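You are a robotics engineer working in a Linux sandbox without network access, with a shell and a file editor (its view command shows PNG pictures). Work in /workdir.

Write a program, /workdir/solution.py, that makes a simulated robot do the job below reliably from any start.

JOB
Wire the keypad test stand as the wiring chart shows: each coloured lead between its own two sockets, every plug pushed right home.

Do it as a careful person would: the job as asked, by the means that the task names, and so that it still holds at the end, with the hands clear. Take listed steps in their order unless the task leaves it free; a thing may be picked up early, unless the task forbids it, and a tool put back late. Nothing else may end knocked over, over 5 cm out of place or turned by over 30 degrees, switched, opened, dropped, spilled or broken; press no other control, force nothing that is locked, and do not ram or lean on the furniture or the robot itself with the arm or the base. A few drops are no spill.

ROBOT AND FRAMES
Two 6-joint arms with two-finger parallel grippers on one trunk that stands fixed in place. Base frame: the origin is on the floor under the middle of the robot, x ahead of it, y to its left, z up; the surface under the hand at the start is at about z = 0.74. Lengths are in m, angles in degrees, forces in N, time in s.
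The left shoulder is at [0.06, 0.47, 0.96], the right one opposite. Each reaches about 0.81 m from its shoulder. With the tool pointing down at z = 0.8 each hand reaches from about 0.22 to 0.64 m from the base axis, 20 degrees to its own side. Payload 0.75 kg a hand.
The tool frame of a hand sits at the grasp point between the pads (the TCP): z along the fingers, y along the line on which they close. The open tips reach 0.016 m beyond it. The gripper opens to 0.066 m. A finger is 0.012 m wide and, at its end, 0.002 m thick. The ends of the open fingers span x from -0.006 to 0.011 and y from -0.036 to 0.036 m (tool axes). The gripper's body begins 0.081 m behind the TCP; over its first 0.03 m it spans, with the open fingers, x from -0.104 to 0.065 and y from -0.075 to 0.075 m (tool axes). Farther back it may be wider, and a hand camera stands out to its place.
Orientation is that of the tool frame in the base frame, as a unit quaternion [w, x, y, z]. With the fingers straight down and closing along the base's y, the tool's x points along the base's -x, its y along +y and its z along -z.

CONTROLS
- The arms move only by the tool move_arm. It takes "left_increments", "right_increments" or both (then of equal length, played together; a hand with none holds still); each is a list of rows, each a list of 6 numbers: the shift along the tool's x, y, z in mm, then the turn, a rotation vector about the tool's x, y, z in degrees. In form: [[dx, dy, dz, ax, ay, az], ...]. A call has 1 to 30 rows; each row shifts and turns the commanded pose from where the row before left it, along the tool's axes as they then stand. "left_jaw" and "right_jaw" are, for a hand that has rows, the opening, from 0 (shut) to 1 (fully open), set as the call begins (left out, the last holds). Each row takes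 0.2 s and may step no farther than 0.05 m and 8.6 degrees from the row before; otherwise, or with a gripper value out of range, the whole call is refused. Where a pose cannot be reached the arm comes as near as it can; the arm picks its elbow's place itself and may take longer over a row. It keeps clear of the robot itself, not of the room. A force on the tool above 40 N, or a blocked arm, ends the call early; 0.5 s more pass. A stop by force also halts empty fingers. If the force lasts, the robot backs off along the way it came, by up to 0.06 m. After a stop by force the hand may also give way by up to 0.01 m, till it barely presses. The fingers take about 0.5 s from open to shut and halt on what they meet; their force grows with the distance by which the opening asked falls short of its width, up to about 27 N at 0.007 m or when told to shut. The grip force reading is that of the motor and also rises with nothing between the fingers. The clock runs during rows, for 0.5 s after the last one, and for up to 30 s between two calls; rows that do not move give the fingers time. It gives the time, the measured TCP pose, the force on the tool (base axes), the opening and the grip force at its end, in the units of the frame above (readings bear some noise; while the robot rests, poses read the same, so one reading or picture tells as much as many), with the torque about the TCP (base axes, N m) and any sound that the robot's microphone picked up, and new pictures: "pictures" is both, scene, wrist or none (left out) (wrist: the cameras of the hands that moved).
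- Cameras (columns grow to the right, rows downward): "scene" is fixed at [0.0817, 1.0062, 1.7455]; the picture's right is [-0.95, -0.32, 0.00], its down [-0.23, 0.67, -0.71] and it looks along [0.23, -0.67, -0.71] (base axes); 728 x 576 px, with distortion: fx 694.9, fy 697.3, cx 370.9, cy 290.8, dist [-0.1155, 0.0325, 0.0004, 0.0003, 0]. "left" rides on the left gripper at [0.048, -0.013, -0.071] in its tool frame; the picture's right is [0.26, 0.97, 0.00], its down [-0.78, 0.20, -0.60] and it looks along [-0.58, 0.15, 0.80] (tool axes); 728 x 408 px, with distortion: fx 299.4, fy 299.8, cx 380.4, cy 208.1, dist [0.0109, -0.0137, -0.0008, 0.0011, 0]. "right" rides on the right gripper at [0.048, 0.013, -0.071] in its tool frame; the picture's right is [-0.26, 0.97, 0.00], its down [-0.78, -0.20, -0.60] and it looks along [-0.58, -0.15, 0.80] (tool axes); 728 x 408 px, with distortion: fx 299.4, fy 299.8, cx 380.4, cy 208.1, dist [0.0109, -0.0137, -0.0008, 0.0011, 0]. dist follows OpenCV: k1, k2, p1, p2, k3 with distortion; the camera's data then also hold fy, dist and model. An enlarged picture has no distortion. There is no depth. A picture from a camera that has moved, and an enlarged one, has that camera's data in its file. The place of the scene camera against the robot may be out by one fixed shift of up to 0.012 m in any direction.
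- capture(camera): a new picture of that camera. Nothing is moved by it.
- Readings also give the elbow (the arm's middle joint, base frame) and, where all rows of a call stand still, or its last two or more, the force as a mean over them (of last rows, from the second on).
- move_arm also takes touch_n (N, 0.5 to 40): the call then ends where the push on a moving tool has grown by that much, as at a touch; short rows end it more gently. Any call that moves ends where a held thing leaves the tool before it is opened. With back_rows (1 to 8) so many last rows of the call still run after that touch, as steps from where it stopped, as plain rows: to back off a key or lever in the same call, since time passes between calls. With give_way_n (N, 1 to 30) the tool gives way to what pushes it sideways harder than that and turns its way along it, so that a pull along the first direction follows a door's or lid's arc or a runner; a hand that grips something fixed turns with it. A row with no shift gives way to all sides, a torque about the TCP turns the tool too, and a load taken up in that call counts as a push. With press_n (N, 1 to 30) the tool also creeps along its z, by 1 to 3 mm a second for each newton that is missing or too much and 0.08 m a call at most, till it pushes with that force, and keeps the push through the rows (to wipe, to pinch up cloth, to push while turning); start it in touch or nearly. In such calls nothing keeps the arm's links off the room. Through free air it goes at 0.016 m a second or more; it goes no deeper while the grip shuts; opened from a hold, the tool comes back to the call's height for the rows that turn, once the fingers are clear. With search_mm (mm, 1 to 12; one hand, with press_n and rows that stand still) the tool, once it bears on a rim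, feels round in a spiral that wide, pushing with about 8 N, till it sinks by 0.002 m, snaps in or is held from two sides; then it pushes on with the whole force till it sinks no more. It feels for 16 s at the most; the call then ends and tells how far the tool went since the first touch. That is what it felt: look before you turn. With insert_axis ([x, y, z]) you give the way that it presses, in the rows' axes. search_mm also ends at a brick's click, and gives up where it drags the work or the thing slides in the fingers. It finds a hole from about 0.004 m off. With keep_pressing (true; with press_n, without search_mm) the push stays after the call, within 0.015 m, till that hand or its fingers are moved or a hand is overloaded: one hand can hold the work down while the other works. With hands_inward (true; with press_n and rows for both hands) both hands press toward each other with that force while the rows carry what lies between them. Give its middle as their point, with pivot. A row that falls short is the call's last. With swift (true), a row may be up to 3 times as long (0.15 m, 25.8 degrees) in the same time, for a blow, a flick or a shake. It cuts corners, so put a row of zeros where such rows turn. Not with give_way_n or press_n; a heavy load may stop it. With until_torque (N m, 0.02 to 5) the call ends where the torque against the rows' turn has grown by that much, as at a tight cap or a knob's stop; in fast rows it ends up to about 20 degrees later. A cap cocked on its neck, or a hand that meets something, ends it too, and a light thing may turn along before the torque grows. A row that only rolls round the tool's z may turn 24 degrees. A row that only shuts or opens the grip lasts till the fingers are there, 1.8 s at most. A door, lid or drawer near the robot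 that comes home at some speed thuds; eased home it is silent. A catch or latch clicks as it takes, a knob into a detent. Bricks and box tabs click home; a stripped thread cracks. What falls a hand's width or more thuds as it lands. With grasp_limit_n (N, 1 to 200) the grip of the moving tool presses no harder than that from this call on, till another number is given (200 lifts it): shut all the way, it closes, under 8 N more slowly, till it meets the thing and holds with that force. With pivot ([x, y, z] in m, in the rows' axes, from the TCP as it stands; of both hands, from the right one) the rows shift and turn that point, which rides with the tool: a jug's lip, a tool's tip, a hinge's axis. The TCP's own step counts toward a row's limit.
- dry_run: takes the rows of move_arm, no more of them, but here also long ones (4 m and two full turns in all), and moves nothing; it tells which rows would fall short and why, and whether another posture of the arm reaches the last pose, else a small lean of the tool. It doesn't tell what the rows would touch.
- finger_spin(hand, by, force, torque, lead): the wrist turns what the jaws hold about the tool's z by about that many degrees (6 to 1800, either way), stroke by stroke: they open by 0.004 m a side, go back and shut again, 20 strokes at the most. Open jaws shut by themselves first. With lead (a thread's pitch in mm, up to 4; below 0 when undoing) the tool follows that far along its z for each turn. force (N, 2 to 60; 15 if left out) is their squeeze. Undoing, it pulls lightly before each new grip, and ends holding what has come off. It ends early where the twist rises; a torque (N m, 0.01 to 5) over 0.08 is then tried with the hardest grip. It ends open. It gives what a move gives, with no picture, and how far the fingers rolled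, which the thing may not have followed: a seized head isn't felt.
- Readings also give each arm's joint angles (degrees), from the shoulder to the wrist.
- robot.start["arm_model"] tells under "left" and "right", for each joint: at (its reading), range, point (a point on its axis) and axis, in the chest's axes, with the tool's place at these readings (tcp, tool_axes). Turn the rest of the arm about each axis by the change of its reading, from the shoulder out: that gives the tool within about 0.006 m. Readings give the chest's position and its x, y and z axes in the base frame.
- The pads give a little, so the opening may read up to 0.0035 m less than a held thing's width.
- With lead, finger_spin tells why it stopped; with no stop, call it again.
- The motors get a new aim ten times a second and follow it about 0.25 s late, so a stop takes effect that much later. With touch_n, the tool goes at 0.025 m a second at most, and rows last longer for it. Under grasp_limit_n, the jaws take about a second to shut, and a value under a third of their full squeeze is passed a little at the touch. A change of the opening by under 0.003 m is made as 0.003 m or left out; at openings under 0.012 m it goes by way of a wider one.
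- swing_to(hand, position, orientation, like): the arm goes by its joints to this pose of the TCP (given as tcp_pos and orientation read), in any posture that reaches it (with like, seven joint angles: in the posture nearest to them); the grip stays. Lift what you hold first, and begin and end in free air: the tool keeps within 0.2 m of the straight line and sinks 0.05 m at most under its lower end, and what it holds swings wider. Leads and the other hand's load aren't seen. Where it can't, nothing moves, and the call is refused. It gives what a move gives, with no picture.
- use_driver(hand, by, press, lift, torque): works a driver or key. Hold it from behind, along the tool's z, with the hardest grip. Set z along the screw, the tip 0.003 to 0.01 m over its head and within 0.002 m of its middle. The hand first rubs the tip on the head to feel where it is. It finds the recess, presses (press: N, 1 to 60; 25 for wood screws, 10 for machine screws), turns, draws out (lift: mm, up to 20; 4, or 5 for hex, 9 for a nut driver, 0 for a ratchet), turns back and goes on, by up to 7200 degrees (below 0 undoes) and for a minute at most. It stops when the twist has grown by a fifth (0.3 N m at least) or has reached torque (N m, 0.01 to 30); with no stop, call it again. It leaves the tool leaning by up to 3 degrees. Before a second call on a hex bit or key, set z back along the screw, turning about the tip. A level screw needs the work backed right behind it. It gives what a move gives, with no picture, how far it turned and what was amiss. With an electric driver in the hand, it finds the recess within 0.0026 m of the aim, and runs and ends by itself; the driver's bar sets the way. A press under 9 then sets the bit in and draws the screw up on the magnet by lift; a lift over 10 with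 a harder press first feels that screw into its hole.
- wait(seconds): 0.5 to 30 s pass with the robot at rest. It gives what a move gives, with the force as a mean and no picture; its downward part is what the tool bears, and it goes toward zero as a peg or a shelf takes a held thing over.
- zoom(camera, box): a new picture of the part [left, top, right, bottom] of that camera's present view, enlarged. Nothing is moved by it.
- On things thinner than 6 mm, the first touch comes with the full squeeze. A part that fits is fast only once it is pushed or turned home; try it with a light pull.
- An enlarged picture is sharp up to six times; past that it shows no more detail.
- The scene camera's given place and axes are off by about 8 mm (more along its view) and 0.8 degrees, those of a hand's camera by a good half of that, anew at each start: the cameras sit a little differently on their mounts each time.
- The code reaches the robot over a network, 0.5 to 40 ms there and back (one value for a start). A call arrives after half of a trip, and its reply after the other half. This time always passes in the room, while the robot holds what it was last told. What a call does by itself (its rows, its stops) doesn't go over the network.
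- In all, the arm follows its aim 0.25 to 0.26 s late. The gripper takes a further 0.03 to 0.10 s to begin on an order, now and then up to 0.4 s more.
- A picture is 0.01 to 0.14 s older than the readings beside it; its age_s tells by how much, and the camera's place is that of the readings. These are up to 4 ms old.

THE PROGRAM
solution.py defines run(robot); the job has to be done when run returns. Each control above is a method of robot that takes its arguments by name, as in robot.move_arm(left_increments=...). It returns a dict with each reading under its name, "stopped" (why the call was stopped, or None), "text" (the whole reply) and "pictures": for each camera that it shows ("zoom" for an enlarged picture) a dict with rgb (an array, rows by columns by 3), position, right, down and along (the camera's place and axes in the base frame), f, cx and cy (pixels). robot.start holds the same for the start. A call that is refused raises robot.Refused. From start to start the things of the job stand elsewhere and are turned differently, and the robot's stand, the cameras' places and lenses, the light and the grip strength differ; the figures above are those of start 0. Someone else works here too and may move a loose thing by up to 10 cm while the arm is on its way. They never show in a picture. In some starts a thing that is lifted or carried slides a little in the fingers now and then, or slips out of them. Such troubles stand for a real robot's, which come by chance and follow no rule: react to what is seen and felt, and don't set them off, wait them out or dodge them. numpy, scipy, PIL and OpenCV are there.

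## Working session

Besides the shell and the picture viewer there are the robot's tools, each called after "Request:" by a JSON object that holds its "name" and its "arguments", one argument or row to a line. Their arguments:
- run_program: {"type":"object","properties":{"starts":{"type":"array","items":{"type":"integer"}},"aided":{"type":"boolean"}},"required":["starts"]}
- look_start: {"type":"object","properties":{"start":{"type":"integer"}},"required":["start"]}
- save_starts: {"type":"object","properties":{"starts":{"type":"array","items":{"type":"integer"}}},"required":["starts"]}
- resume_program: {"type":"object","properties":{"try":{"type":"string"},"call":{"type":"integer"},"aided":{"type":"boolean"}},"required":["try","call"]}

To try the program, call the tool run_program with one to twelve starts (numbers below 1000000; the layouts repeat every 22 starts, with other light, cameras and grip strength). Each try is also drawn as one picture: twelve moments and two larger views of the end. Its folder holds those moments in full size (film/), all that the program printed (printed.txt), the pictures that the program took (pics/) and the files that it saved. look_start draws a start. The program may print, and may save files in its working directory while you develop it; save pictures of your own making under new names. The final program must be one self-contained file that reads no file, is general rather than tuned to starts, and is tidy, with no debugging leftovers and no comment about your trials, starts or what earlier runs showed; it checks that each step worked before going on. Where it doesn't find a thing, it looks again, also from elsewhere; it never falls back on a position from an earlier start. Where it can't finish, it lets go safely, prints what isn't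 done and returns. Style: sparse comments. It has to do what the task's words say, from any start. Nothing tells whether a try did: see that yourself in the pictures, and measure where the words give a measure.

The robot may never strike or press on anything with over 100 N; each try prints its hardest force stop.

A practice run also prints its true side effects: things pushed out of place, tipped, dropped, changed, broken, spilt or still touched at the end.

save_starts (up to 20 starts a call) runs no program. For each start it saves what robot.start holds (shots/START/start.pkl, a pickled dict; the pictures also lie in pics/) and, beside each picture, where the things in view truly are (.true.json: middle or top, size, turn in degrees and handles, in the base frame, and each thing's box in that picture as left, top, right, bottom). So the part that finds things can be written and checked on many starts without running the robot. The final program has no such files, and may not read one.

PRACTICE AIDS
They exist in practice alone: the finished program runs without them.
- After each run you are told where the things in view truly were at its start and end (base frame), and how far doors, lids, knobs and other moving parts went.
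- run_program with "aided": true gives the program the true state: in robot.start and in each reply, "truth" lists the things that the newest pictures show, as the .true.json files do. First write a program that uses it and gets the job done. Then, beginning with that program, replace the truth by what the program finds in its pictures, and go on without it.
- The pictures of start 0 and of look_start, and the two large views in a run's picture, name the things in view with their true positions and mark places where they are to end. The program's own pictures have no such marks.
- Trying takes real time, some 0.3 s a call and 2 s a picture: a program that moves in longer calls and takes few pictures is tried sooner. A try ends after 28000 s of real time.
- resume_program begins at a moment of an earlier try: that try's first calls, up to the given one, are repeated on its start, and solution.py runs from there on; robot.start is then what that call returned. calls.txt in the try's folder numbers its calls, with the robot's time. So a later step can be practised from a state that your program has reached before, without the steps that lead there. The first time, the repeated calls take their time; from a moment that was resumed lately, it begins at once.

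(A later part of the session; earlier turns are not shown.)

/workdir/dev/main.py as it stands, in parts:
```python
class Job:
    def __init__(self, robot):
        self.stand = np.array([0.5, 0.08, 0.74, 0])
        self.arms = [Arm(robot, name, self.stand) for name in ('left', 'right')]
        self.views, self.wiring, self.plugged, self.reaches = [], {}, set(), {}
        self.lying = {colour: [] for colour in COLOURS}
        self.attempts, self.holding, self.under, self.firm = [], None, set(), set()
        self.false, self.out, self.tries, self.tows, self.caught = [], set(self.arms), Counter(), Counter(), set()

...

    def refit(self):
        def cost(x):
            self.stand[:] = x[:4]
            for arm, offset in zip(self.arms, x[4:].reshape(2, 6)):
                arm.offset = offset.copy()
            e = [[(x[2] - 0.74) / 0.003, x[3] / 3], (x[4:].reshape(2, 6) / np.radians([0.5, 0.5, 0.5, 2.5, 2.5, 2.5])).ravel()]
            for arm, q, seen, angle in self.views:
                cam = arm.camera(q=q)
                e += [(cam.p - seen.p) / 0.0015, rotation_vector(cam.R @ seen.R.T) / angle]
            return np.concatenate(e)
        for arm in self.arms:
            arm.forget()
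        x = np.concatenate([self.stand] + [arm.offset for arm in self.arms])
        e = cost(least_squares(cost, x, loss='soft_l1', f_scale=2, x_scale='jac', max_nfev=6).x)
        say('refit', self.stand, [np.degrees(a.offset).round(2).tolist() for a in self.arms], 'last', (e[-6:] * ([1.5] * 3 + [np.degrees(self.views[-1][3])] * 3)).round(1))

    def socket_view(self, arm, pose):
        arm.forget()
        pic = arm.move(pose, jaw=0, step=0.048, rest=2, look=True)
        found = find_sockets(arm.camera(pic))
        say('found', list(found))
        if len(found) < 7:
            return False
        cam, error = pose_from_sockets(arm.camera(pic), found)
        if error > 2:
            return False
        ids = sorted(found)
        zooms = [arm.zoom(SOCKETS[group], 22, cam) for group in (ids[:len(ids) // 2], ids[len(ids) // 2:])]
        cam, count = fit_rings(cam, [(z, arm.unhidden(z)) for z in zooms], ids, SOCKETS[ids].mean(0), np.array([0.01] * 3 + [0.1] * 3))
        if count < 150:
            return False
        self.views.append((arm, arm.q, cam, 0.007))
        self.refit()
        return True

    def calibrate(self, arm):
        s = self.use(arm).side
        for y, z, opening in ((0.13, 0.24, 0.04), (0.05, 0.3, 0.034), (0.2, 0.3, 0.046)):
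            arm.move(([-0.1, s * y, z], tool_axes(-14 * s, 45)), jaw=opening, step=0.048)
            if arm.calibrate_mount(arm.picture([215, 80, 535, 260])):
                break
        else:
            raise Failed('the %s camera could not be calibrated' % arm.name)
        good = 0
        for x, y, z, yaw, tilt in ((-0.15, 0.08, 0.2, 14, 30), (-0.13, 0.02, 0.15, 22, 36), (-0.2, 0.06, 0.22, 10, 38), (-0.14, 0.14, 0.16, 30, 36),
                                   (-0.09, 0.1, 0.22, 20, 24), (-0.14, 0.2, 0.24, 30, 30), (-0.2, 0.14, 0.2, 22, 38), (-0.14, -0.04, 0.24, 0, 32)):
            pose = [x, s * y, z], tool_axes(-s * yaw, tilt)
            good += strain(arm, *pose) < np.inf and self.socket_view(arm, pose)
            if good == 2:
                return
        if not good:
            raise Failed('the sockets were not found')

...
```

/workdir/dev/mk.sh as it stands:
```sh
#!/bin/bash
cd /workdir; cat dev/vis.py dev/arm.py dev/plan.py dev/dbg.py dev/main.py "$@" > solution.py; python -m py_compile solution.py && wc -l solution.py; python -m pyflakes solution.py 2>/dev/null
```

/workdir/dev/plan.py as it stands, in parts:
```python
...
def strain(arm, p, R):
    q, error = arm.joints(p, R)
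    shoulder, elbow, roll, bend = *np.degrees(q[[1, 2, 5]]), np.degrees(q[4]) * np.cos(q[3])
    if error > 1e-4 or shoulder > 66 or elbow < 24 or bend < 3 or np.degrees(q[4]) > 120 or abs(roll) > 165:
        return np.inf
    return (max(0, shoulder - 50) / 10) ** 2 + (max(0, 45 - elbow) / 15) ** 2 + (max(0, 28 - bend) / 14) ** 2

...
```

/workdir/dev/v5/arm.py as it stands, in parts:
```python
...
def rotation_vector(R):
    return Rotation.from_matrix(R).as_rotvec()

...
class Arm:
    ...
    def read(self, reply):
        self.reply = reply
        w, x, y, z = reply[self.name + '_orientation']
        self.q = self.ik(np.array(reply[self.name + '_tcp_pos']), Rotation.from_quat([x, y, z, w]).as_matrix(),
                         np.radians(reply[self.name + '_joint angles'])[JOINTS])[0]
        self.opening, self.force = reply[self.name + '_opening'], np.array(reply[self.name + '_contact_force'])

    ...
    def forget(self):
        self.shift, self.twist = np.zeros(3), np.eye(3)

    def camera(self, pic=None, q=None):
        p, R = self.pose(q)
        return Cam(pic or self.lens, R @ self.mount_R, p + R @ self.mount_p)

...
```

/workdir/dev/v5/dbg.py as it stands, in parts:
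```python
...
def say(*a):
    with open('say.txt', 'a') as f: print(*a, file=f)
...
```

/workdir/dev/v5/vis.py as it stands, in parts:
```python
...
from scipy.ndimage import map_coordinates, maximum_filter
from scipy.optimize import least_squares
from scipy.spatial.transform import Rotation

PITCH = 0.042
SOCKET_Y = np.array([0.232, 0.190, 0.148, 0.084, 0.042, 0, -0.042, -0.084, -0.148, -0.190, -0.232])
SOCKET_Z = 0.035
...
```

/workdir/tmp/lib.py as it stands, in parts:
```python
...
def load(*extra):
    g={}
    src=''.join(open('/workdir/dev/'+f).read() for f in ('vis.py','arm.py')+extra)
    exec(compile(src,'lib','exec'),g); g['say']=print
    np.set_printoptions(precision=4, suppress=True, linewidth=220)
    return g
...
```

```bash
cd /workdir && for d in runs/018_* runs/017_*; do echo $d $(grep -E '^(found)' $d/say.txt | sed 's/found //; s/ //g' | tr '\n' ' '); grep -E '^refit' $d/say.txt | sed -n 4p | cut -c1-220; done
```

```text
runs/018_start40 [0,1,2,3,4,5,6,7,8,9,10] [0,1,2,3,4,5,6,7,8] [0,1,2,3,4,5,6,7,8,9,10] [0,1,2,3,4,5,6,7,8,9,10]
refit [0.5  0.08 0.74 0.  ] [[0.0, 0.0, 0.0, 0.0, 0.0, 0.0], [0.0, 0.0, 0.0, 0.0, 0.0, 0.0]] last [  9.1 -96.3   2.1   1.1  -0.2   1.6]
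runs/018_start41 [0,1,2,3,4,5,6,7,8,9,10] [0,1,2,3,4,5,6,7,8,9,10] [0,1,2,3,4,5,6,7,8,9,10] [1,2,3,4,5,6,7,8,9,10]
refit [0.4514 0.0886 0.7398 0.3483] [[-3.04, -0.22, 0.75, 4.79, 1.91, 1.42], [-0.39, -0.54, 0.4, 3.43, -0.48, 1.72]] last [-0.1 -1.1 -0.   0.2 -0.1 -0.1]
runs/018_start42 [0,1,2,3,4,5,6,7,8,9,10] [0,1,2,3,4,5,6,7,8,9,10] [0,1,2,3,4,5,6,7,8,9,10] [1,2,3,4,5,6,7,8,9,10]
refit [ 0.5065  0.0274  0.7402 -0.3263] [[0.0, -0.39, 0.03, 4.19, -2.84, 2.41], [-1.44, 0.23, 0.3, 0.08, 2.3, 1.41]] last [ 0.5 -0.4 -0.   0.  -0.1  0.1]
runs/018_start43 [0,1,2,3,4,5,6,7,8,9,10] [0,1,2,3,4,5,6,7,8,9] [0,1,2,3,4,5,6,7,8,9,10] [1,2,3,4,5,6,7,8,9,10]
refit [0.4997 0.1366 0.7403 0.0232] [[0.68, 0.4, -0.14, -2.69, 1.24, -1.78], [0.28, 0.0, -0.22, 0.2, 0.85, 2.56]] last [-0.2  0.9 -0.1 -0.1  0.  -0. ]
runs/018_start44 [0,1,2,3,4,5,6,7,8,9,10] [0,1,2,3,4,5,6,7,8,9] [0,1,2,3,4,5,6,7,8,9,10] [1,2,3,4,5,6,7,8,9,10]
refit [0.5032 0.0976 0.7387 3.4695] [[-0.35, -0.32, -0.29, 2.54, 1.97, 0.0], [1.08, 0.71, 0.43, -3.48, -2.92, 0.48]] last [ 0.2  0.4 -0.6 -0.2 -0.5  0.2]
runs/018_start49 [0,1,2,3,4,5,6,7,8,9,10] [0,1,2,3,4,5,6,7,8,9] [0,1,2,3,4,5,6,7,8,9,10] [1,2,3,4,5,6,7,8,9,10]
refit [0.4546 0.0867 0.7422 0.4286] [[-0.28, 0.32, 0.07, -1.04, 1.18, 0.02], [0.38, -0.17, -0.12, -0.34, -0.82, 1.6]] last [-1.   0.   0.2 -0.   0.1 -0.1]
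runs/018_start51 [0,1,2,3,4,5,6,7,8,9,10] [0,1,2,3,4,5,6,7,8,9,10] [0,1,2,3,4,5,6,7,8,9,10] [1,2,3,4,5,6,7,8,9,10]
refit [0.5097 0.0896 0.7419 0.5025] [[0.3, 0.34, -0.25, -3.12, 0.02, 1.69], [0.52, 0.21, -0.18, -1.48, -1.52, 2.07]] last [ 0.1  0.6 -0.1 -0.1 -0.1  0. ]
runs/018_start53 [0,1,2,3,4,5,6,7,8,9,10] [0,1,2,3,4,5,6,7,8,9,10] [0,1,2,3,4,5,6,7,8,9,10] [1,2,3,4,5,6,7,8,9,10]
refit [ 0.5097  0.0828  0.7414 -1.2214] [[0.8, 0.1, 0.14, -2.69, -2.32, -0.68], [-0.9, 0.16, -0.07, 1.6, 0.82, -0.19]] last [0.7 0.4 0.  0.  0.  0. ]
runs/018_start57 [1,2,3,4,5,6,7,8,9,10] [0,1,2,3,4,5,6,7,8,9] [0,1,2,3,4,5,6,7,8,9,10] [1,2,3,4,5,6,7,8,9,10]
refit [0.4602 0.1339 0.7441 0.0675] [[-0.4, 0.01, 0.27, 0.46, -0.46, 0.68], [-0.23, -0.08, 0.06, -0.27, -0.61, 2.03]] last [-1.1 -0.7  0.2 -0.   0.1 -0.1]
runs/018_start58 [0,1,2,3,4,5,6,7,8,9,10] [0,1,2,3,4,5,6,7,8,9] [0,1,2,3,4,5,6,7,8,9,10] [1,2,3,4,5,6,7,8,9,10]
refit [ 0.4505  0.0351  0.7398 -0.5569] [[-0.11, -0.04, 0.64, -0.6, 0.52, -3.41], [-0.46, -0.36, 0.22, 3.31, 0.32, -3.83]] last [ 0.1 -0.3  0.1  0.1 -0.   0. ]
runs/017_start24 [0,1,2,3,4,5,6,7,8,9,10] [0,1,2,3,4,5,6,7,8,9,10] [0,1,2,3,4,5,6,7,8,9,10] [1,2,3,4,5,6,7,8,9,10]
refit [ 0.5059  0.0302  0.739  -0.6121] [[0.39, -0.28, 0.96, 2.16, -1.47, 0.96], [-2.27, -0.36, 0.12, 5.72, 1.43, -1.23]] last [-5.2 -0.9  0.7  0.1  0.2 -0. ]
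runs/017_start28 [0,1,2,3,4,5,6,7,8,9,10] [0,1,2,3,4,5,6,7,8,9,10] [0,1,2,3,4,5,6,7,8,9,10] [1,2,3,4,5,6,7,8,9,10]
refit [ 0.5     0.0823  0.7389 -0.3951] [[-0.45, -0.14, 0.27, 2.09, 0.26, 1.06], [-0.18, -0.55, 0.03, 2.75, 0.14, 1.19]] last [-0.1  0.1 -0.2  0.1  0.  -0. ]
runs/017_start30 [0,1,2,3,4,5,6,7,8,9,10] [0,1,2,3,4,5,6,7,8,9] [0,1,2,3,4,5,6,7,8,9,10] [1,2,3,4,5,6,7,8,9,10]
refit [ 0.4589  0.034   0.7412 -0.2638] [[-0.1, 0.49, -0.25, -1.7, -0.02, -3.84], [0.42, 0.2, -0.11, -1.19, -1.05, 0.13]] last [-0.2  0.9 -0.2 -0.1  0.1  0. ]
runs/017_start32 [0,1,2,3,4,5,6,7,8,9,10] [0,1,2,3,4,5,6,7,8,9] [0,1,2,3,4,5,6,7,8,9,10] [1,2,3,4,5,6,7,8,9,10]
refit [ 0.5073  0.0308  0.7397 -0.5782] [[-0.63, -0.0, 0.33, 2.35, -1.85, -0.78], [0.11, -0.4, 0.23, 0.95, -1.73, -3.83]] last [-0.4 -0.1 -0.1  0.1  0.  -0. ]
runs/017_start34 [0,1,2,3,4,5,6,7,8,9,10] [0,1,2,3,4,5,6,7,8,9,10] [0,1,2,3,4,5,6,7,8,9,10] [1,2,3,4,5,6,7,8,9,10]
refit [ 0.5016  0.0294  0.7381 -0.7192] [[-0.1, 0.05, 0.76, 1.55, -1.03, -6.27], [-0.71, -0.71, 0.15, 3.79, 0.2, -1.12]] last [ 0.1 -0.7  0.2  0.1  0.   0. ]
runs/017_start39 [0,1,2,3,4,5,6,7,8,9,10] [0,1,2,3,4,5,6,7,8,9,10] [0,1,2,3,4,5,6,7,8,9,10] [1,2,3,4,5,6,7,8,9,10]
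refit [ 0.4564  0.077   0.7422 -1.6467] [[0.1, 0.23, 0.65, -0.25, -1.93, -1.39], [-0.83, -0.62, -0.05, 1.97, 1.46, -0.37]] last [-0.4 -0.1  0.3  0.1  0.2 -0.1]
```

```bash
cd /workdir && python - <<'E'
m=open('dev/main.py').read()
a=m.index("    def refit(self):"); b=m.index("    def socket_view")
m=m[:a]+'''    def refit(self):
        """Fits the stand's place and the arms' joint offsets to all views of the sockets so far."""
        def errors(x):
            self.stand[:] = x[:4]
            for arm, offset in zip(self.arms, x[4:].reshape(2, 6)):
                arm.offset = offset.copy()
            e = [[(x[2] - TABLE_Z) / 0.003, x[3] / 3], (x[4:].reshape(2, 6) / np.radians([0.5, 0.5, 0.5, 2.5, 2.5, 2.5])).ravel()]
            for arm, q, seen, angle in self.views:
                cam = arm.camera(q=q)
                e += [(cam.p - seen.p) / 0.0015, rotation_vector(cam.R @ seen.R.T) / angle]
            return np.concatenate(e)
        for arm in self.arms:
            arm.forget()
        x = np.concatenate([self.stand] + [arm.offset for arm in self.arms])
        for _ in range(12):
            J, e = approx_fprime(x, errors, 1e-6), errors(x)
            weight = (1 + (e / 2) ** 2) ** -0.25
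            step = np.linalg.lstsq(J * weight[:, None], e * weight, rcond=None)[0]
            x = x - step
            if abs(J @ step).max() < 0.05:
                break
        errors(x)
        say('refit', self.stand, [np.degrees(a.offset).round(2).tolist() for a in self.arms], 'last', (errors(x)[-6:] * ([1.5] * 3 + [np.degrees(self.views[-1][3])] * 3)).round(1), _)

'''+m[b:]
m=m.replace('''        good = 0
        for x, y, z, yaw, tilt in ((-0.15''','''        agreeing = 0
        for x, y, z, yaw, tilt in ((-0.15''')
m=m.replace('''            good += strain(arm, *pose) < np.inf and self.socket_view(arm, pose)
            if good == 2:
                return
        if not good:
''','''            if strain(arm, *pose) < np.inf and self.socket_view(arm, pose):
                agreeing = sum(a is arm and np.linalg.norm(a.camera(q=q).p - cam.p) < 0.008 for a, q, cam, _ in self.views)
                if agreeing >= 2:
                    return
        if not agreeing:
''')
m=m.replace("self.stand = np.array([0.5, 0.08, 0.74, 0])","self.stand = np.array([0.5, 0.07, TABLE_Z, 0])")
open('dev/main.py','w').write(m)
v=open('dev/vis.py').read()
v=v.replace("from scipy.optimize import least_squares","from scipy.optimize import approx_fprime, least_squares").replace("PITCH = 0.042\n","TABLE_Z = 0.74\nPITCH = 0.042\n")
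open('dev/vis.py','w').write(v)
E
bash dev/mk.sh; python -c "import scipy,numpy,sys;print(scipy.__version__,numpy.__version__,sys.version)"; cat tmp/rp.py; grep -h '^refit' runs/018_start44/say.txt | cut -c1-200
```

```text
1491 solution.py
1.16.1 2.3.5 3.13.15 (main, Aug  5 2026, 12:25:43) [GCC 15.3.0]
# replay a run with the code version that made it; collects hooks
import sys; sys.path.insert(0,'/workdir/tmp')
from lib import *
def loadv(ver):
    g={}
    d='/workdir/dev/'+(ver+'/' if ver else '')
    src=''.join(open(d+f).read() for f in ('vis.py','arm.py','plan.py','dbg.py','main.py'))
    exec(compile(src,'lib','exec'),g); g['say']=lambda *a:None
    return g
def collect(run,ver):
    g=loadv(ver); r=Replay(run); r.dump=lambda:None; out=[]
    def wrap(name):
        f=g[name]
        def w(cam,*a,**k):
            res=f(cam,*a,**k)
            pic={x:v for x,v in cam.pic.items() if x!='rgb'}
            out.append(dict(fn=name,n=r.n,pic=pic,R=cam.R,p=cam.p,args=[x for x in a if not callable(x) and getattr(x,'size',0)<100 and not isinstance(x,list)],res=(tuple(res) if name=='fit_plug' else res) if name!='fit_rings' else (res[0] and (res[0].R,res[0].p),res[1]),
              arms=[(x.name,x.q.copy(),x.opening,x.mount_R,x.mount_p,x.pose()) for x in job.out],stand=job.stand.copy(),plugged=set(job.plugged),
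              grid=(a[1][0,0],a[1][-1,-1]) if name=='find_plugs' else None))
            return res
        g[name]=w
    for n in ('fit_plug','find_plugs','fit_rings'): wrap(n)
    job=g['Job'](r)
    try: job.work()
    except Done: pass
    except Exception as e: print(e)
    pickle.dump(out,open(f'/workdir/runs/{run}/hooks.pkl','wb')); print(run,len(out),r.n)
if __name__=='__main__':
    for run in sys.argv[2:]: collect(run,sys.argv[1])
refit [0.5112 0.0793 0.742  0.184 ] [[0.0, -0.0, 0.0, -0.0, 0.0, -0.0], [0.02, 0.16, 0.02, -0.62, -0.16, 0.19]] last [-0.4 -0.9  2.7 -0.4  2.9  0.3]
refit [0.517  0.0814 0.7426 0.6959] [[0.0, 0.0, 0.0, -0.0, -0.0, -0.0], [-0.02, 0.42, 0.19, -3.84, -1.62, 1.81]] last [ 0.2 -0.5  0.1 -0.1  0.   0. ]
refit [0.5044 0.0926 0.7384 2.3332] [[-0.67, -0.63, -0.84, 2.73, 1.86, -1.41], [1.12, 0.71, 0.46, -3.8, -2.3, 1.62]] last [-0.6  0.4  4.6 -0.3 -0.5  0.1]
refit [0.5032 0.0976 0.7387 3.4695] [[-0.35, -0.32, -0.29, 2.54, 1.97, 0.0], [1.08, 0.71, 0.43, -3.48, -2.92, 0.48]] last [ 0.2  0.4 -0.6 -0.2 -0.5  0.2]
refit [0.5057 0.0928 0.7378 2.4398] [[-0.64, 0.09, -0.4, 2.56, 1.17, -1.03], [0.98, 0.79, 0.45, -3.79, -2.52, 1.46]] last [ 2.5 -1.9  1.7 -0.   0.1 -0.1]
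refit [0.5056 0.0886 0.7376 1.0566] [[-0.72, 0.07, -0.19, 2.82, 0.42, -2.4], [1.27, 0.91, 0.28, -4.23, -1.62, 3.05]] last [ 4.3 -0.3  1.1  0.3 -0.3 -0.2]
refit [0.5057 0.0887 0.7377 1.0523] [[-0.61, 0.08, -0.13, 2.67, 0.49, -2.12], [1.27, 0.91, 0.25, -4.23, -1.61, 3.04]] last [ 1.8  1.4  1.2 -0.7  0.  -0.6]
refit [0.5054 0.0885 0.7375 0.9498] [[-0.65, 0.11, -0.09, 2.67, 0.37, -2.24], [1.32, 0.94, 0.24, -4.27, -1.54, 3.21]] last [-0.6 -0.6  0.5 -0.  -0.   0.2]
refit [0.5051 0.0883 0.7376 0.8239] [[-0.6, 0.08, -0.02, 2.64, 0.36, -2.25], [1.38, 0.95, 0.21, -4.32, -1.43, 3.38]] last [ 1.4  0.6  0.8 -0.5 -0.3 -0.4]
refit [0.5046 0.088  0.7375 0.6733] [[-0.62, 0.07, 0.04, 2.64, 0.25, -2.38], [1.47, 0.97, 0.19, -4.38, -1.32, 3.61]] last [-1.  -0.6 -0.  -0.   0.  -0. ]
refit [0.503  0.0861 0.7379 0.3056] [[-0.42, 0.02, 0.03, 2.75, 0.25, -2.64], [1.61, 0.78, 0.24, -4.34, -0.93, 3.95]] last [-1.1 -0.7 -1.8 -0.3 -0.2  0.1]
refit [0.5031 0.0862 0.738  0.3534] [[-0.43, 0.02, 0.02, 2.74, 0.27, -2.6], [1.56, 0.74, 0.22, -4.28, -1.0, 3.8]] last [-0.5  0.1 -0.6 -0.3  0.2 -0.3]
refit [0.5031 0.0861 0.7382 0.3712] [[-0.42, 0.0, 0.01, 2.74, 0.3, -2.58], [1.52, 0.72, 0.21, -4.24, -1.02, 3.71]] last [-0.9 -0.5 -0.4 -0.1  0.3 -0. ]
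refit [0.5028 0.0858 0.7381 0.2994] [[-0.39, 0.01, 0.02, 2.75, 0.28, -2.63], [1.55, 0.71, 0.18, -4.2, -0.93, 3.78]] last [-0.5 -0.9 -1.2 -0.2 -0.2  0.3]
```

```bash
cd /workdir && sed -n 109,200p runs/018_start57/say.txt | grep -vE 'tip|held' | sed -E 's/way \[[^]]*\] err \[[^]]*\]//; s/np\.float64//g; s/np\.int64//g' | cut -c1-210
```

```text
===== red [0] call 51
left t 66.2 move 5 q [ 19.  -1. 112.   4.  83.  17.] mm [1.1 0.8 1.7] F [ 2.6 -0.5 -0.1] open 0.0661
   plugs red [(1.15, [-0.117, 0.224], 20)]
   options [(0.66, [-0.101, 0.23], 0, 'left', 10, True)]
left t 68.9 move 8 q [ 29.   6. 137. -15.  31.  60.] mm [-2.1  0.3  1.8] F [0.4 0.1 1.2] open 0.0399
   plugs red [(1.14, [-0.117, 0.217], 20)]
   lying Fit(count=(128), share=(0.9481481481481482), origin=array([-0.0993,  0.2228,  0.0021]), axis=array([ 0.9516,  0.3073, -0.0041]))
   pick [-0.0993  0.2228  0.0021] [ 0.952  0.307 -0.004] ahead -0.007 0.028 crowd 0.28 -> 0.20
left t 71.0 move 5 q [ 28.  -8. 121.   6.  81.  26.] mm [-1.1  1.   0.3] F [-0.4 -1.6 -1.1] open 0.0661
   plugs red [(1.15, [-0.116, 0.224], 20)]
   TOW [-0.101  0.229  0.006] cover 0 call 55 ((1.92), 'left', array([-0.176,  0.194,  0.002]), 36, 8, array([-0.232,  0.138,  0.017]), array([-0.166,  0.188,  0.006]), 37)
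left t 77.2 move 8 q [ 40.   5. 140. -15.  35.  86.] mm [ 1.6 -0.9  0.8] F [ 0.6 -0.9  1.3] open 0.0399
   cord -0.006000000000000007 0.89140964
left t 78.3 creep 3  mm [ 0.4 -0.3  0.5] F [-1.4  1.3  0.6] open 0.0179
left t 79.7 creep 4  mm [-1.  -0.5  0.4] F [ 1.1 -1.   0.8] open 0.0179
   closed 0.0 25.6 [-1.2454  0.0657 -0.5188]
left t 83.0 move 8 q [ 56.   6. 140. -16.  35. 105.] mm [2.8 1.  3.2] F [0.  0.7 0.8] open 0.0
left t 83.9 move 2 q [ 56.  12. 140. -18.  29. 108.] mm [2.4 0.7 0.2] F [ 1.4 -0.6  1. ] open 0.0
left t 85.0 creep 3  mm [0.2 1.6 5. ] F [0.1 0.6 0.7] open 0.0
left t 87.2 move 7 q [ 57.  -3. 136. -13.  49. 102.] mm [4.1 1.4 6.6] F [ 0.   0.9 -1.6] open 0.0239

===== red [0] call 63
left t 89.4 move 7 q [ 33.  -8. 119.   7.  82.  30.] mm [ 0.3 -0.3  5.4] F [-0.3 -0.5 -2. ] open 0.0657
   plugs red [(1.17, [-0.114, 0.225], 30)]
   options [(0.61, [-0.1, 0.233], 0, 'left', 10, True)]
left t 92.1 move 8 q [ 30.   7. 135. -17.  34.  72.] mm [-3.3 -0.4  3. ] F [-0.1 -0.1 -0.2] open 0.0399
   plugs red [(1.14, [-0.116, 0.217], 30)]
   lying Fit(count=(132), share=(0.9428571428571428), origin=array([-0.0987,  0.2258,  0.0021]), axis=array([0.8893, 0.4573, 0.0052]))
   pick [-0.0987  0.2258  0.0021] [0.889 0.457 0.005] ahead 0.000 0.028 crowd 0.23 -> 0.23
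left t 94.6 move 7 q [ 29.  -6. 118.   6.  83.  26.] mm [0.4 2.6 3.7] F [-0.8 -0.8 -1.7] open 0.0657
   plugs red [(1.17, [-0.116, 0.225], 30)]
   TOW [-0.101  0.233  0.006] cover 0 call 67 ((1.84), 'left', array([-0.163,  0.194,  0.002]), 34, 8, array([-0.232,  0.154,  0.017]), array([-0.17 ,  0.191,  0.006]), 31)
left t 100.8 move 9 q [ 38.   5. 139. -14.  36.  82.] mm [-3.   3.6  4.6] F [ 0.9 -1.3  1. ] open 0.0399
   cord -0.006000000000000007 0.9138422
left t 102.2 creep 4  mm [ 0.6 -0.5 -1.1] F [-0.9  1.3  1. ] open 0.0179
left t 103.5 creep 4  mm [-1.  -0.9  0.8] F [ 0.7 -0.9  1.8] open 0.0179
   closed 0.0 26.0 [-1.4743 -0.3531 -0.3093]
left t 106.6 move 8 q [ 54.   4. 143. -16.  34.  96.] mm [0.7 5.  3.3] F [ 1.2 -2.3 -2.5] open 0.0
left t 107.6 move 2 q [ 54.  10. 144. -19.  29. 100.] mm [-1.6  5.1  3. ] F [ 0.6 -1.2  1.8] open 0.0
left t 108.5 creep 4  mm [-1.6  4.4 10. ] F [-0.6  0.3  0.5] open 0.0
left t 110.7 move 7 q [ 56.  -8. 140. -13.  52.  93.] mm [-2.7  9.8 13.8] F [-0.1  0.1 -1.4] open 0.0239

===== red [0] call 75
left t 112.6 move 6 q [ 33.  -9. 119.   6.  85.  30.] mm [-3.9  3.9 12.6] F [-1.6  1.  -1.8] open 0.0661
   plugs red [(1.22, [-0.114, 0.225], 30)]
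   options [(0.61, [-0.1, 0.233], 0, 'left', 10, True)]
left t 115.3 move 8 q [ 29.   6. 136. -16.  38.  70.] mm [-11.1  10.7   8.5] F [ 0.8 -1.5  1.7] open 0.0399
   plugs red []
   lying Fit(count=(113), share=(0.904), origin=array([-0.0994,  0.2276,  0.0027]), axis=array([0.8727, 0.4707, 0.1297]))
   pick [-0.0994  0.2276  0.0027] [0.873 0.471 0.13 ] ahead 0.000 0.028 crowd 0.24 -> 0.24
left t 118.0 move 7 q [ 30.  -6. 117.   5.  85.  27.] mm [-3.9  4.3  5.8] F [-0.4 -0.2 -0.3] open 0.0661
   plugs red [(1.22, [-0.114, 0.225], 30)]
   TOW [-0.1    0.233  0.006] cover 0 call 79 ((1.86), 'left', array([-0.162,  0.194,  0.002]), 38, 8, array([-0.231,  0.154,  0.017]), array([-0.168,  0.191,  0.006]), 31)
left t 124.2 move 9 q [ 38.   5. 139. -14.  40.  85.] mm [-12.1  14.2   5.7] F [ 0.8 -0.2  1.2] open 0.0399
   cord -0.004000000000000009 0.9282658
left t 125.5 creep 4  mm [-2.4  0.6  0.2] F [-2.4  0.4  0.2] open 0.0179
left t 126.7 creep 3  mm [-1.2 -0.2  0.2] F [-1.9  0.4  0.5] open 0.0179
   closed 0.0027 32.9 [ 0.0293 -0.8106 -0.602 ]
left t 129.8 move 8 q [ 53.   3. 143. -15.  38.  95.] mm [-6.2 16.8  7.8] F [ 1.7 -1.2 -1.2] open 0.0027
left t 130.7 move 2 q [ 54.   8. 144. -18.  32.  98.] mm [-8.2 18.3  6.7] F [ 0.7 -0.8  1.4] open 0.0027
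left t 131.8 creep 6  mm [-8.  13.4 10.2] F [-0.4  1.1  0.7] open 0.0027
  #87 move_arm ["stopped in row 3 (left hand): the arm was blocked (hand on the robot's body); the commanded pose is now the measured one"]
TROUBLE stopped in row 3 (left hand): the arm was blocked (hand on the robot's body); the commanded pose is now the measured one
left t 134.4 move 6 q [ 54.  10. 144. -18.  29.  99.] mm [  4.6   5.7 -77.2] F [ 2.6  0.  -2.1] open 0.0236

===== red [0] call 88
left t 136.3 move 6 q [ 31.   0. 129.   7.  65.  26.] mm [  0.2   7.7 -80.4] F [-0.8 -0.1 -1.1] open 0.0661
   plugs red [(1.24, [-0.195, 0.206], 55)]
   options [(0.99, [-0.186, 0.219], 0, 'left', 15, True)]
left t 139.4 move 12 q [ 50.  14. 142. -30.  32. 130.] mm [ -3.4  -0.8 -40.6] F [ 0.2 -1.  -0.1] open 0.0399
   plugs red [(1.2, [-0.195, 0.199], 55)]
   lying Fit(count=(149), share=(0.9254658385093167), origin=array([-0.1852,  0.2134,  0.0029]), axis=array([ 0.5691,  0.8223, -0.0017]))
   pick [-0.1852  0.2134  0.0029] [ 0.569  0.822 -0.002] ahead -0.014 0.028 crowd 0.23 -> 0.00
left t 141.7 creep 7  mm [-5.1 -0.3  0.9] F [-0.3 -0.4  0.4] open 0.0281
left t 143.7 creep 7  mm [ 6.9 -0.3  1.7] F [ 1.  -1.6 -1.3] open 0.0281
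left t 144.8 creep 3  mm [ 3.2 -0.6  1. ] F [ 1.5  1.5 10.7] open 0.0281
   closed 0.011 32.8 [ 3.8428 -1.3423  0.3158]
left t 146.5 move 13 q [ 47.  17. 142. -35.  29. 133.] mm [-128.4  -36.3  -32. ] F [-3.6  4.1 39.4] open 0.011
SNAG [-0.     -0.0363 -0.    ] [-3.6  4.1 39.4]
  #97 move_arm ['stopped in row 2 (left hand): the force on the tool passed its limit at 42 N (the readings are from after the stop); the commanded pose is now the measured one']
PUT BACK
left t 148.4 move 3 q [ 49.   3. 143. -24.  41. 123.] mm [-2.3  1.7 -1.8] F [ 0.8 -1.3 -1.4] open 0.011
left t 149.6 move 3 q [ 47.  13. 142. -31.  32. 128.] mm [-2.1 -0.1 -1.5] F [-1.5  0.4  0.6] open 0.011
left t 150.5 creep 2  mm [1.1 0.2 0.4] F [-1.7  1.   2.2] open 0.011
left t 152.5 move 6 q [ 49.  -3. 139. -21.  49. 117.] mm [-1.8  3.1 -1.4] F [-0.2 -0.1 -1.3] open 0.0239
TROUBLE stopped in row 2 (left hand): the force on the tool passed its limit at 42 N (the readings are from after the stop); the commanded pose is now the measured one
left t 154.0 move 5 q [ 51.  -9. 136. -18.  59. 116.] mm [-1.2  2.9 -1.9] F [ 0.4 -0.1 -1. ] open 0.0239

===== red [0] call 102
left t 156.8 move 10 q [ 29. -13. 126.   7.  81.  27.] mm [-1.5  1.  -0.4] F [ 0.5 -0.4 -1.3] open 0.0661
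   plugs red [(1.24, [-0.19, 0.207], 55)]
   options [(0.99, [-0.181, 0.22], 0, 'left', 10, True)]
```

```bash
cd /workdir && python - <<'E'
import pickle,numpy as np
np.set_printoptions(precision=3,suppress=True,linewidth=200)
L=pickle.load(open('runs/018_start57/calls.pkl','rb'))
S=pickle.load(open('runs/018_start57/start.pkl','rb'))
m=S['arm_model']['left']; print({k:np.array(v).round(3).tolist() for k,v in m.items() if k in('range','point')})
from scipy.spatial.transform import Rotation as Ro
def pose(r):
    w,x,y,z=r['left_orientation']; return np.array(r['left_tcp_pos']),Ro.from_quat([x,y,z,w]).as_matrix()
p,R=pose(S)
for n,name,kw,r in L:
    if name=='move_arm' and 'left_increments' in kw:
        for row in kw['left_increments']:
            p=p+R@np.array(row[:3])/1000; R=R@Ro.from_rotvec(np.radians(row[3:])).as_matrix()
        a,A=pose(r)
        if 52<=n<=104: print(n,len(kw['left_increments']),'t',r['t'],'tcp',a,'cmd-meas',((p-a)*1000).round(1),np.degrees(Ro.from_matrix(R@A.T).as_rotvec()).round(1),np.array(r['left_joint angles'])[[0,1,3,4,5,6]],r['stopped'] and r['stopped'][:30])
        if r['stopped']: p,R=a,A
        if n in(88,): print(r['text'])
E
```

```text
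{'range': [[-175.0, 175.0], [-104.0, 70.0], [0.0, 0.0], [2.0, 178.0], [-175.0, 175.0], [-105.0, 126.0], [-175.0, 175.0]], 'point': [[0.06, 0.47, -0.048], [0.06, 0.47, 0.0], [0.06, 0.47, 0.0], [0.09, 0.45, 0.304], [0.257, 0.341, 0.283], [0.34, 0.286, 0.273], [0.338, 0.288, 0.168]]}
52 6 t 66.2 tcp [0.326 0.361 0.959] cmd-meas [-3.3  2.1  0.5] [0.3 0.  0.2] [ 19.4  -0.5 111.7   4.3  83.4  17.5] None
53 9 t 68.9 tcp [0.329 0.353 0.813] cmd-meas [-1.   3.1 -4.7] [0.3 0.5 0.4] [ 28.8   6.5 137.3 -15.3  30.9  60.1] None
55 6 t 71.0 tcp [0.267 0.335 0.958] cmd-meas [ 3.5 -0.6  4.5] [-0.4 -0.6 -0.2] [ 28.   -8.3 120.8   6.3  81.3  25.7] None
56 9 t 77.2 tcp [0.28  0.323 0.812] cmd-meas [-3.7  4.4 -3.9] [0.4 0.6 0.6] [ 40.    4.6 140.1 -14.7  34.5  86.5] None
57 3 t 78.3 tcp [0.286 0.321 0.778] cmd-meas [ 1.2  0.3 -1.8] [-0.2 -0.2  0.4] [ 39.4  12.4 139.6 -17.8  27.6  89.9] None
58 4 t 79.7 tcp [0.287 0.322 0.761] cmd-meas [-3.8  5.4 -4.2] [0.6 0.8 0.5] [ 39.1  15.8 140.  -20.7  23.4  92.6] None
59 1 t 80.6 tcp [0.286 0.323 0.761] cmd-meas [-3.5  4.9 -4. ] [0.6 0.7 0.2] [ 39.   15.9 140.  -20.6  23.5  92.6] None
60 8 t 83.0 tcp [0.23  0.273 0.805] cmd-meas [-4.7  0.7 -1.8] [ 0.3  0.7 -0.1] [ 56.1   6.4 139.8 -15.7  35.  104.9] None
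61 2 t 83.9 tcp [0.23  0.272 0.778] cmd-meas [-5.9  2.6 -3.7] [ 0.6  0.9 -0.1] [ 56.2  12.1 140.2 -18.2  29.5 107.8] None
62 3 t 85.0 tcp [0.228 0.273 0.769] cmd-meas [-6.2  1.2 -8.7] [ 0.2  1.1 -0.2] [ 56.4  13.9 140.3 -19.   28.1 109.1] None
63 7 t 87.2 tcp [0.227 0.271 0.862] cmd-meas [-2.1 -4.4 -2.9] [-1.   0.1 -0.3] [ 57.4  -3.2 136.1 -12.7  49.1 102.1] None
64 8 t 89.4 tcp [0.26  0.312 0.963] cmd-meas [ 1.2  0.2 -2.7] [-0.6 -0.2  0. ] [ 33.   -7.6 118.9   7.   82.1  30.2] None
65 9 t 92.1 tcp [0.332 0.351 0.814] cmd-meas [-2.7  4.8 -9.5] [0.4 0.9 0.2] [ 29.8   7.5 135.3 -16.5  33.9  71.7] None
67 8 t 94.6 tcp [0.274 0.329 0.961] cmd-meas [ 0.8 -1.8 -2.5] [-0.6 -0.5 -0. ] [ 28.7  -6.4 118.1   6.2  82.7  26.4] None
68 10 t 100.8 tcp [0.288 0.327 0.816] cmd-meas [ -3.1   2.3 -11.6] [0.3 0.8 0.5] [ 38.2   4.7 138.6 -14.2  36.2  82. ] None
69 4 t 102.2 tcp [0.299 0.321 0.776] cmd-meas [ 0.4 -1.1 -8.3] [-0.1  0.1  0.1] [ 37.6  13.7 137.6 -16.9  27.4  85.5] None
70 4 t 103.5 tcp [0.299 0.321 0.761] cmd-meas [ -5.1   4.3 -11.1] [0.6 0.9 0.2] [ 37.6  16.7 137.9 -19.6  24.3  87.9] None
71 1 t 104.5 tcp [0.298 0.322 0.761] cmd-meas [ -4.6   3.8 -10.7] [0.4 0.8 0.3] [ 37.6  16.8 138.  -19.7  24.3  87.8] None
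72 8 t 106.6 tcp [0.228 0.293 0.805] cmd-meas [-5.4 -0.8 -6.3] [-0.2  0.4 -0. ] [ 53.7   4.2 143.1 -15.8  33.9  95.9] None
73 2 t 107.6 tcp [0.226 0.293 0.78 ] cmd-meas [ -5.7   1.9 -10.3] [ 0.4  0.8 -0.1] [ 54.1   9.6 143.7 -18.5  28.8  99.5] None
74 4 t 108.5 tcp [0.226 0.292 0.774] cmd-meas [ -0.6  -8.3 -18.7] [-1.6  0.   0.2] [ 54.2  11.  143.7 -19.1  27.4 100.2] None
75 7 t 110.7 tcp [0.218 0.298 0.869] cmd-meas [  2.  -10.1 -14.8] [-2.  -0.1 -0.1] [ 55.8  -7.8 139.6 -12.6  52.   92.7] None
76 7 t 112.6 tcp [0.251 0.322 0.97 ] cmd-meas [  3.8  -3.3 -16.1] [-1.4 -0.3  0.4] [ 32.8  -9.  119.2   6.2  85.2  30.2] None
77 9 t 115.3 tcp [0.324 0.362 0.82 ] cmd-meas [ -1.2  -3.1 -22.6] [-1.   0.1  0.8] [ 29.1   6.2 135.5 -16.3  38.   69.6] None
79 8 t 118.0 tcp [0.269 0.331 0.964] cmd-meas [  2.   -3.5 -12.9] [-1.9 -0.7  0.4] [ 29.5  -5.6 117.2   5.2  85.4  27.1] None
80 10 t 124.2 tcp [0.281 0.337 0.817] cmd-meas [ -0.7  -3.1 -20.5] [-0.9  0.2  0.9] [ 38.1   4.6 138.5 -14.3  40.   85.3] None
81 4 t 125.5 tcp [0.296 0.323 0.777] cmd-meas [  4.1  -7.3 -18.7] [-1.6 -0.4  0.7] [ 37.6  13.3 137.9 -16.9  28.3  89.4] None
82 3 t 126.7 tcp [0.299 0.323 0.761] cmd-meas [  3.7  -7.  -19.4] [-1.3 -0.2  0.4] [ 37.   16.9 137.8 -19.1  24.6  91.3] None
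83 1 t 127.6 tcp [0.3   0.323 0.761] cmd-meas [  2.6  -6.3 -19.3] [-1.2 -0.2  0.5] [ 36.9  17.  137.5 -19.   24.6  91.1] None
84 8 t 129.8 tcp [0.223 0.304 0.81 ] cmd-meas [ -3.4  -6.3 -17.9] [-1.5 -0.1 -0.1] [ 53.4   3.1 143.3 -15.2  38.   94.7] None
85 2 t 130.7 tcp [0.221 0.306 0.784] cmd-meas [ -3.6  -5.6 -21.2] [-0.7  0.4  0. ] [ 53.6   8.4 144.4 -17.7  32.   97.6] None
86 6 t 131.8 tcp [0.221 0.301 0.775] cmd-meas [  4.6 -23.3 -30.9] [-4.2 -1.1  0.3] [ 54.   10.7 144.3 -18.2  29.   99.1] None
87 7 t 133.1 tcp [0.223 0.297 0.775] cmd-meas [-10.2   3.5  71.1] [2.8 1.8 0.1] [ 53.9  10.7 144.  -18.6  28.4  99.5] stopped in row 3 (left hand): 
88 6 t 134.4 tcp [0.224 0.298 0.777] cmd-meas [-2.3 -8.2 81.3] [-0.8 -0.6  0. ] [ 53.9  10.2 143.9 -18.1  29.2  99. ] None
t: 134.4
left_tcp_pos: [0.2235, 0.298, 0.7775]
left_orientation: [0.065, -0.25, 0.965, 0.045]
left_contact_force: [2.6, 0.0, -2.1]
left_moment: [-0.04, 0.04, 0.01]
left_opening: 0.0236
left_grasp_force: 0.0
left_joint angles: [53.9, 10.2, 0.0, 143.9, -18.1, 29.2, 99.0]
left_elbow: [0.1261, 0.38, 1.2449]
left hand out of reach, approached as far as the arm can: row 3 (row 3: the arm would meet the robot's body; short by 0.02 m and 0.0 degrees)
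right_tcp_pos: [0.2795, -0.3833, 1.001]
right_orientation: [-0.007, -0.02, 1.0, 0.009]
right_contact_force: [0.6, -0.6, 0.3]
right_moment: [0.0, 0.02, -0.01]
right_opening: 0.0661
right_grasp_force: 0.1
right_joint angles: [20.5, -21.9, 0.0, 123.4, 1.3, 78.9, 17.9]
right_elbow: [0.007, -0.4902, 1.2611]
left joints allow a turn about the tool's z of: [50.0, 0.0]
chest position: [0.0001, -0.0002, 0.96]
chest axes: [[1.0, 0.0, 0.0], [0.0, 1.0, 0.0], [0.0, 0.0, 1.0]]
stops so far: 1
89 7 t 136.3 tcp [0.256 0.325 0.877] cmd-meas [ 2.1 -7.6 84.6] [-1.1 -1.3  0.3] [ 31.1   0.3 129.1   7.3  65.3  26.1] None
90 13 t 139.4 tcp [0.253 0.325 0.77 ] cmd-meas [ 1.   4.9 37.5] [0.2 0.4 0.2] [ 49.7  13.9 142.5 -30.2  31.6 130.3] None
92 7 t 141.7 tcp [0.248 0.315 0.775] cmd-meas [ 4.2  5.1 37.6] [0.  0.3 0.6] [ 51.3  13.1 141.5 -27.3  33.1 128.5] None
93 7 t 143.7 tcp [0.271 0.33  0.762] cmd-meas [ 3.4  4.6 40.9] [ 0.1 -0.   0.2] [ 46.4  16.3 141.4 -34.8  29.2 132.6] None
94 3 t 144.8 tcp [0.267 0.33  0.759] cmd-meas [-2.8  4.5 35.1] [ 0.4  0.9 -0.2] [ 46.5  16.9 141.4 -33.5  29.1 130.5] None
95 1 t 145.8 tcp [0.268 0.329 0.759] cmd-meas [-3.3  5.4 35.1] [0.5 0.9 0.1] [ 46.5  16.9 141.3 -33.3  29.  130.1] None
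96 13 t 146.5 tcp [0.268 0.329 0.759] cmd-meas [129.9  35.6  30. ] [  0.5   1.3 -54.4] [ 47.1  17.  141.6 -35.5  28.9 132.8] None
97 23 t 147.3 tcp [0.268 0.329 0.759] cmd-meas [129.9  35.8  29.9] [  0.1   1.1 -54.2] [ 47.1  17.  141.4 -34.9  29.2 131.8] stopped in row 2 (left hand): 
98 3 t 148.4 tcp [0.249 0.331 0.817] cmd-meas [ 0.  -0.4  2.6] [ 0.   0.4 -0.6] [ 49.5   2.7 143.2 -24.4  40.7 122.9] None
99 3 t 149.6 tcp [0.266 0.329 0.774] cmd-meas [ 4.2 -1.   0.2] [-0.1  0.3  0.1] [ 46.9  13.4 141.7 -31.   31.6 128. ] None
100 2 t 150.5 tcp [0.269 0.329 0.762] cmd-meas [ 3.3 -1.  -0.3] [0.1 0.2 0.1] [ 46.2  16.2 141.2 -32.7  29.5 129.1] None
101 6 t 152.5 tcp [0.26  0.323 0.854] cmd-meas [ 4.2 -5.7  5.2] [-0.5 -0.1 -0.2] [ 48.8  -2.7 138.8 -20.8  49.1 117.2] None
102 5 t 154.0 tcp [0.252 0.317 0.896] cmd-meas [ 2.  -3.8  2.3] [-0.1  0.3 -0.4] [ 51.4  -9.1 135.5 -18.4  58.9 116.2] None
103 11 t 156.8 tcp [0.242 0.341 0.957] cmd-meas [ 5.5 -2.1  5.2] [-0.4 -0.5 -0.1] [ 29.5 -13.  125.6   6.5  80.8  27. ] None
104 12 t 160.1 tcp [0.262 0.329 0.811] cmd-meas [ 0.1  2.6 -2.7] [0.6 0.8 0.4] [ 43.3   4.  141.9 -17.7  36.8 111.3] None
```

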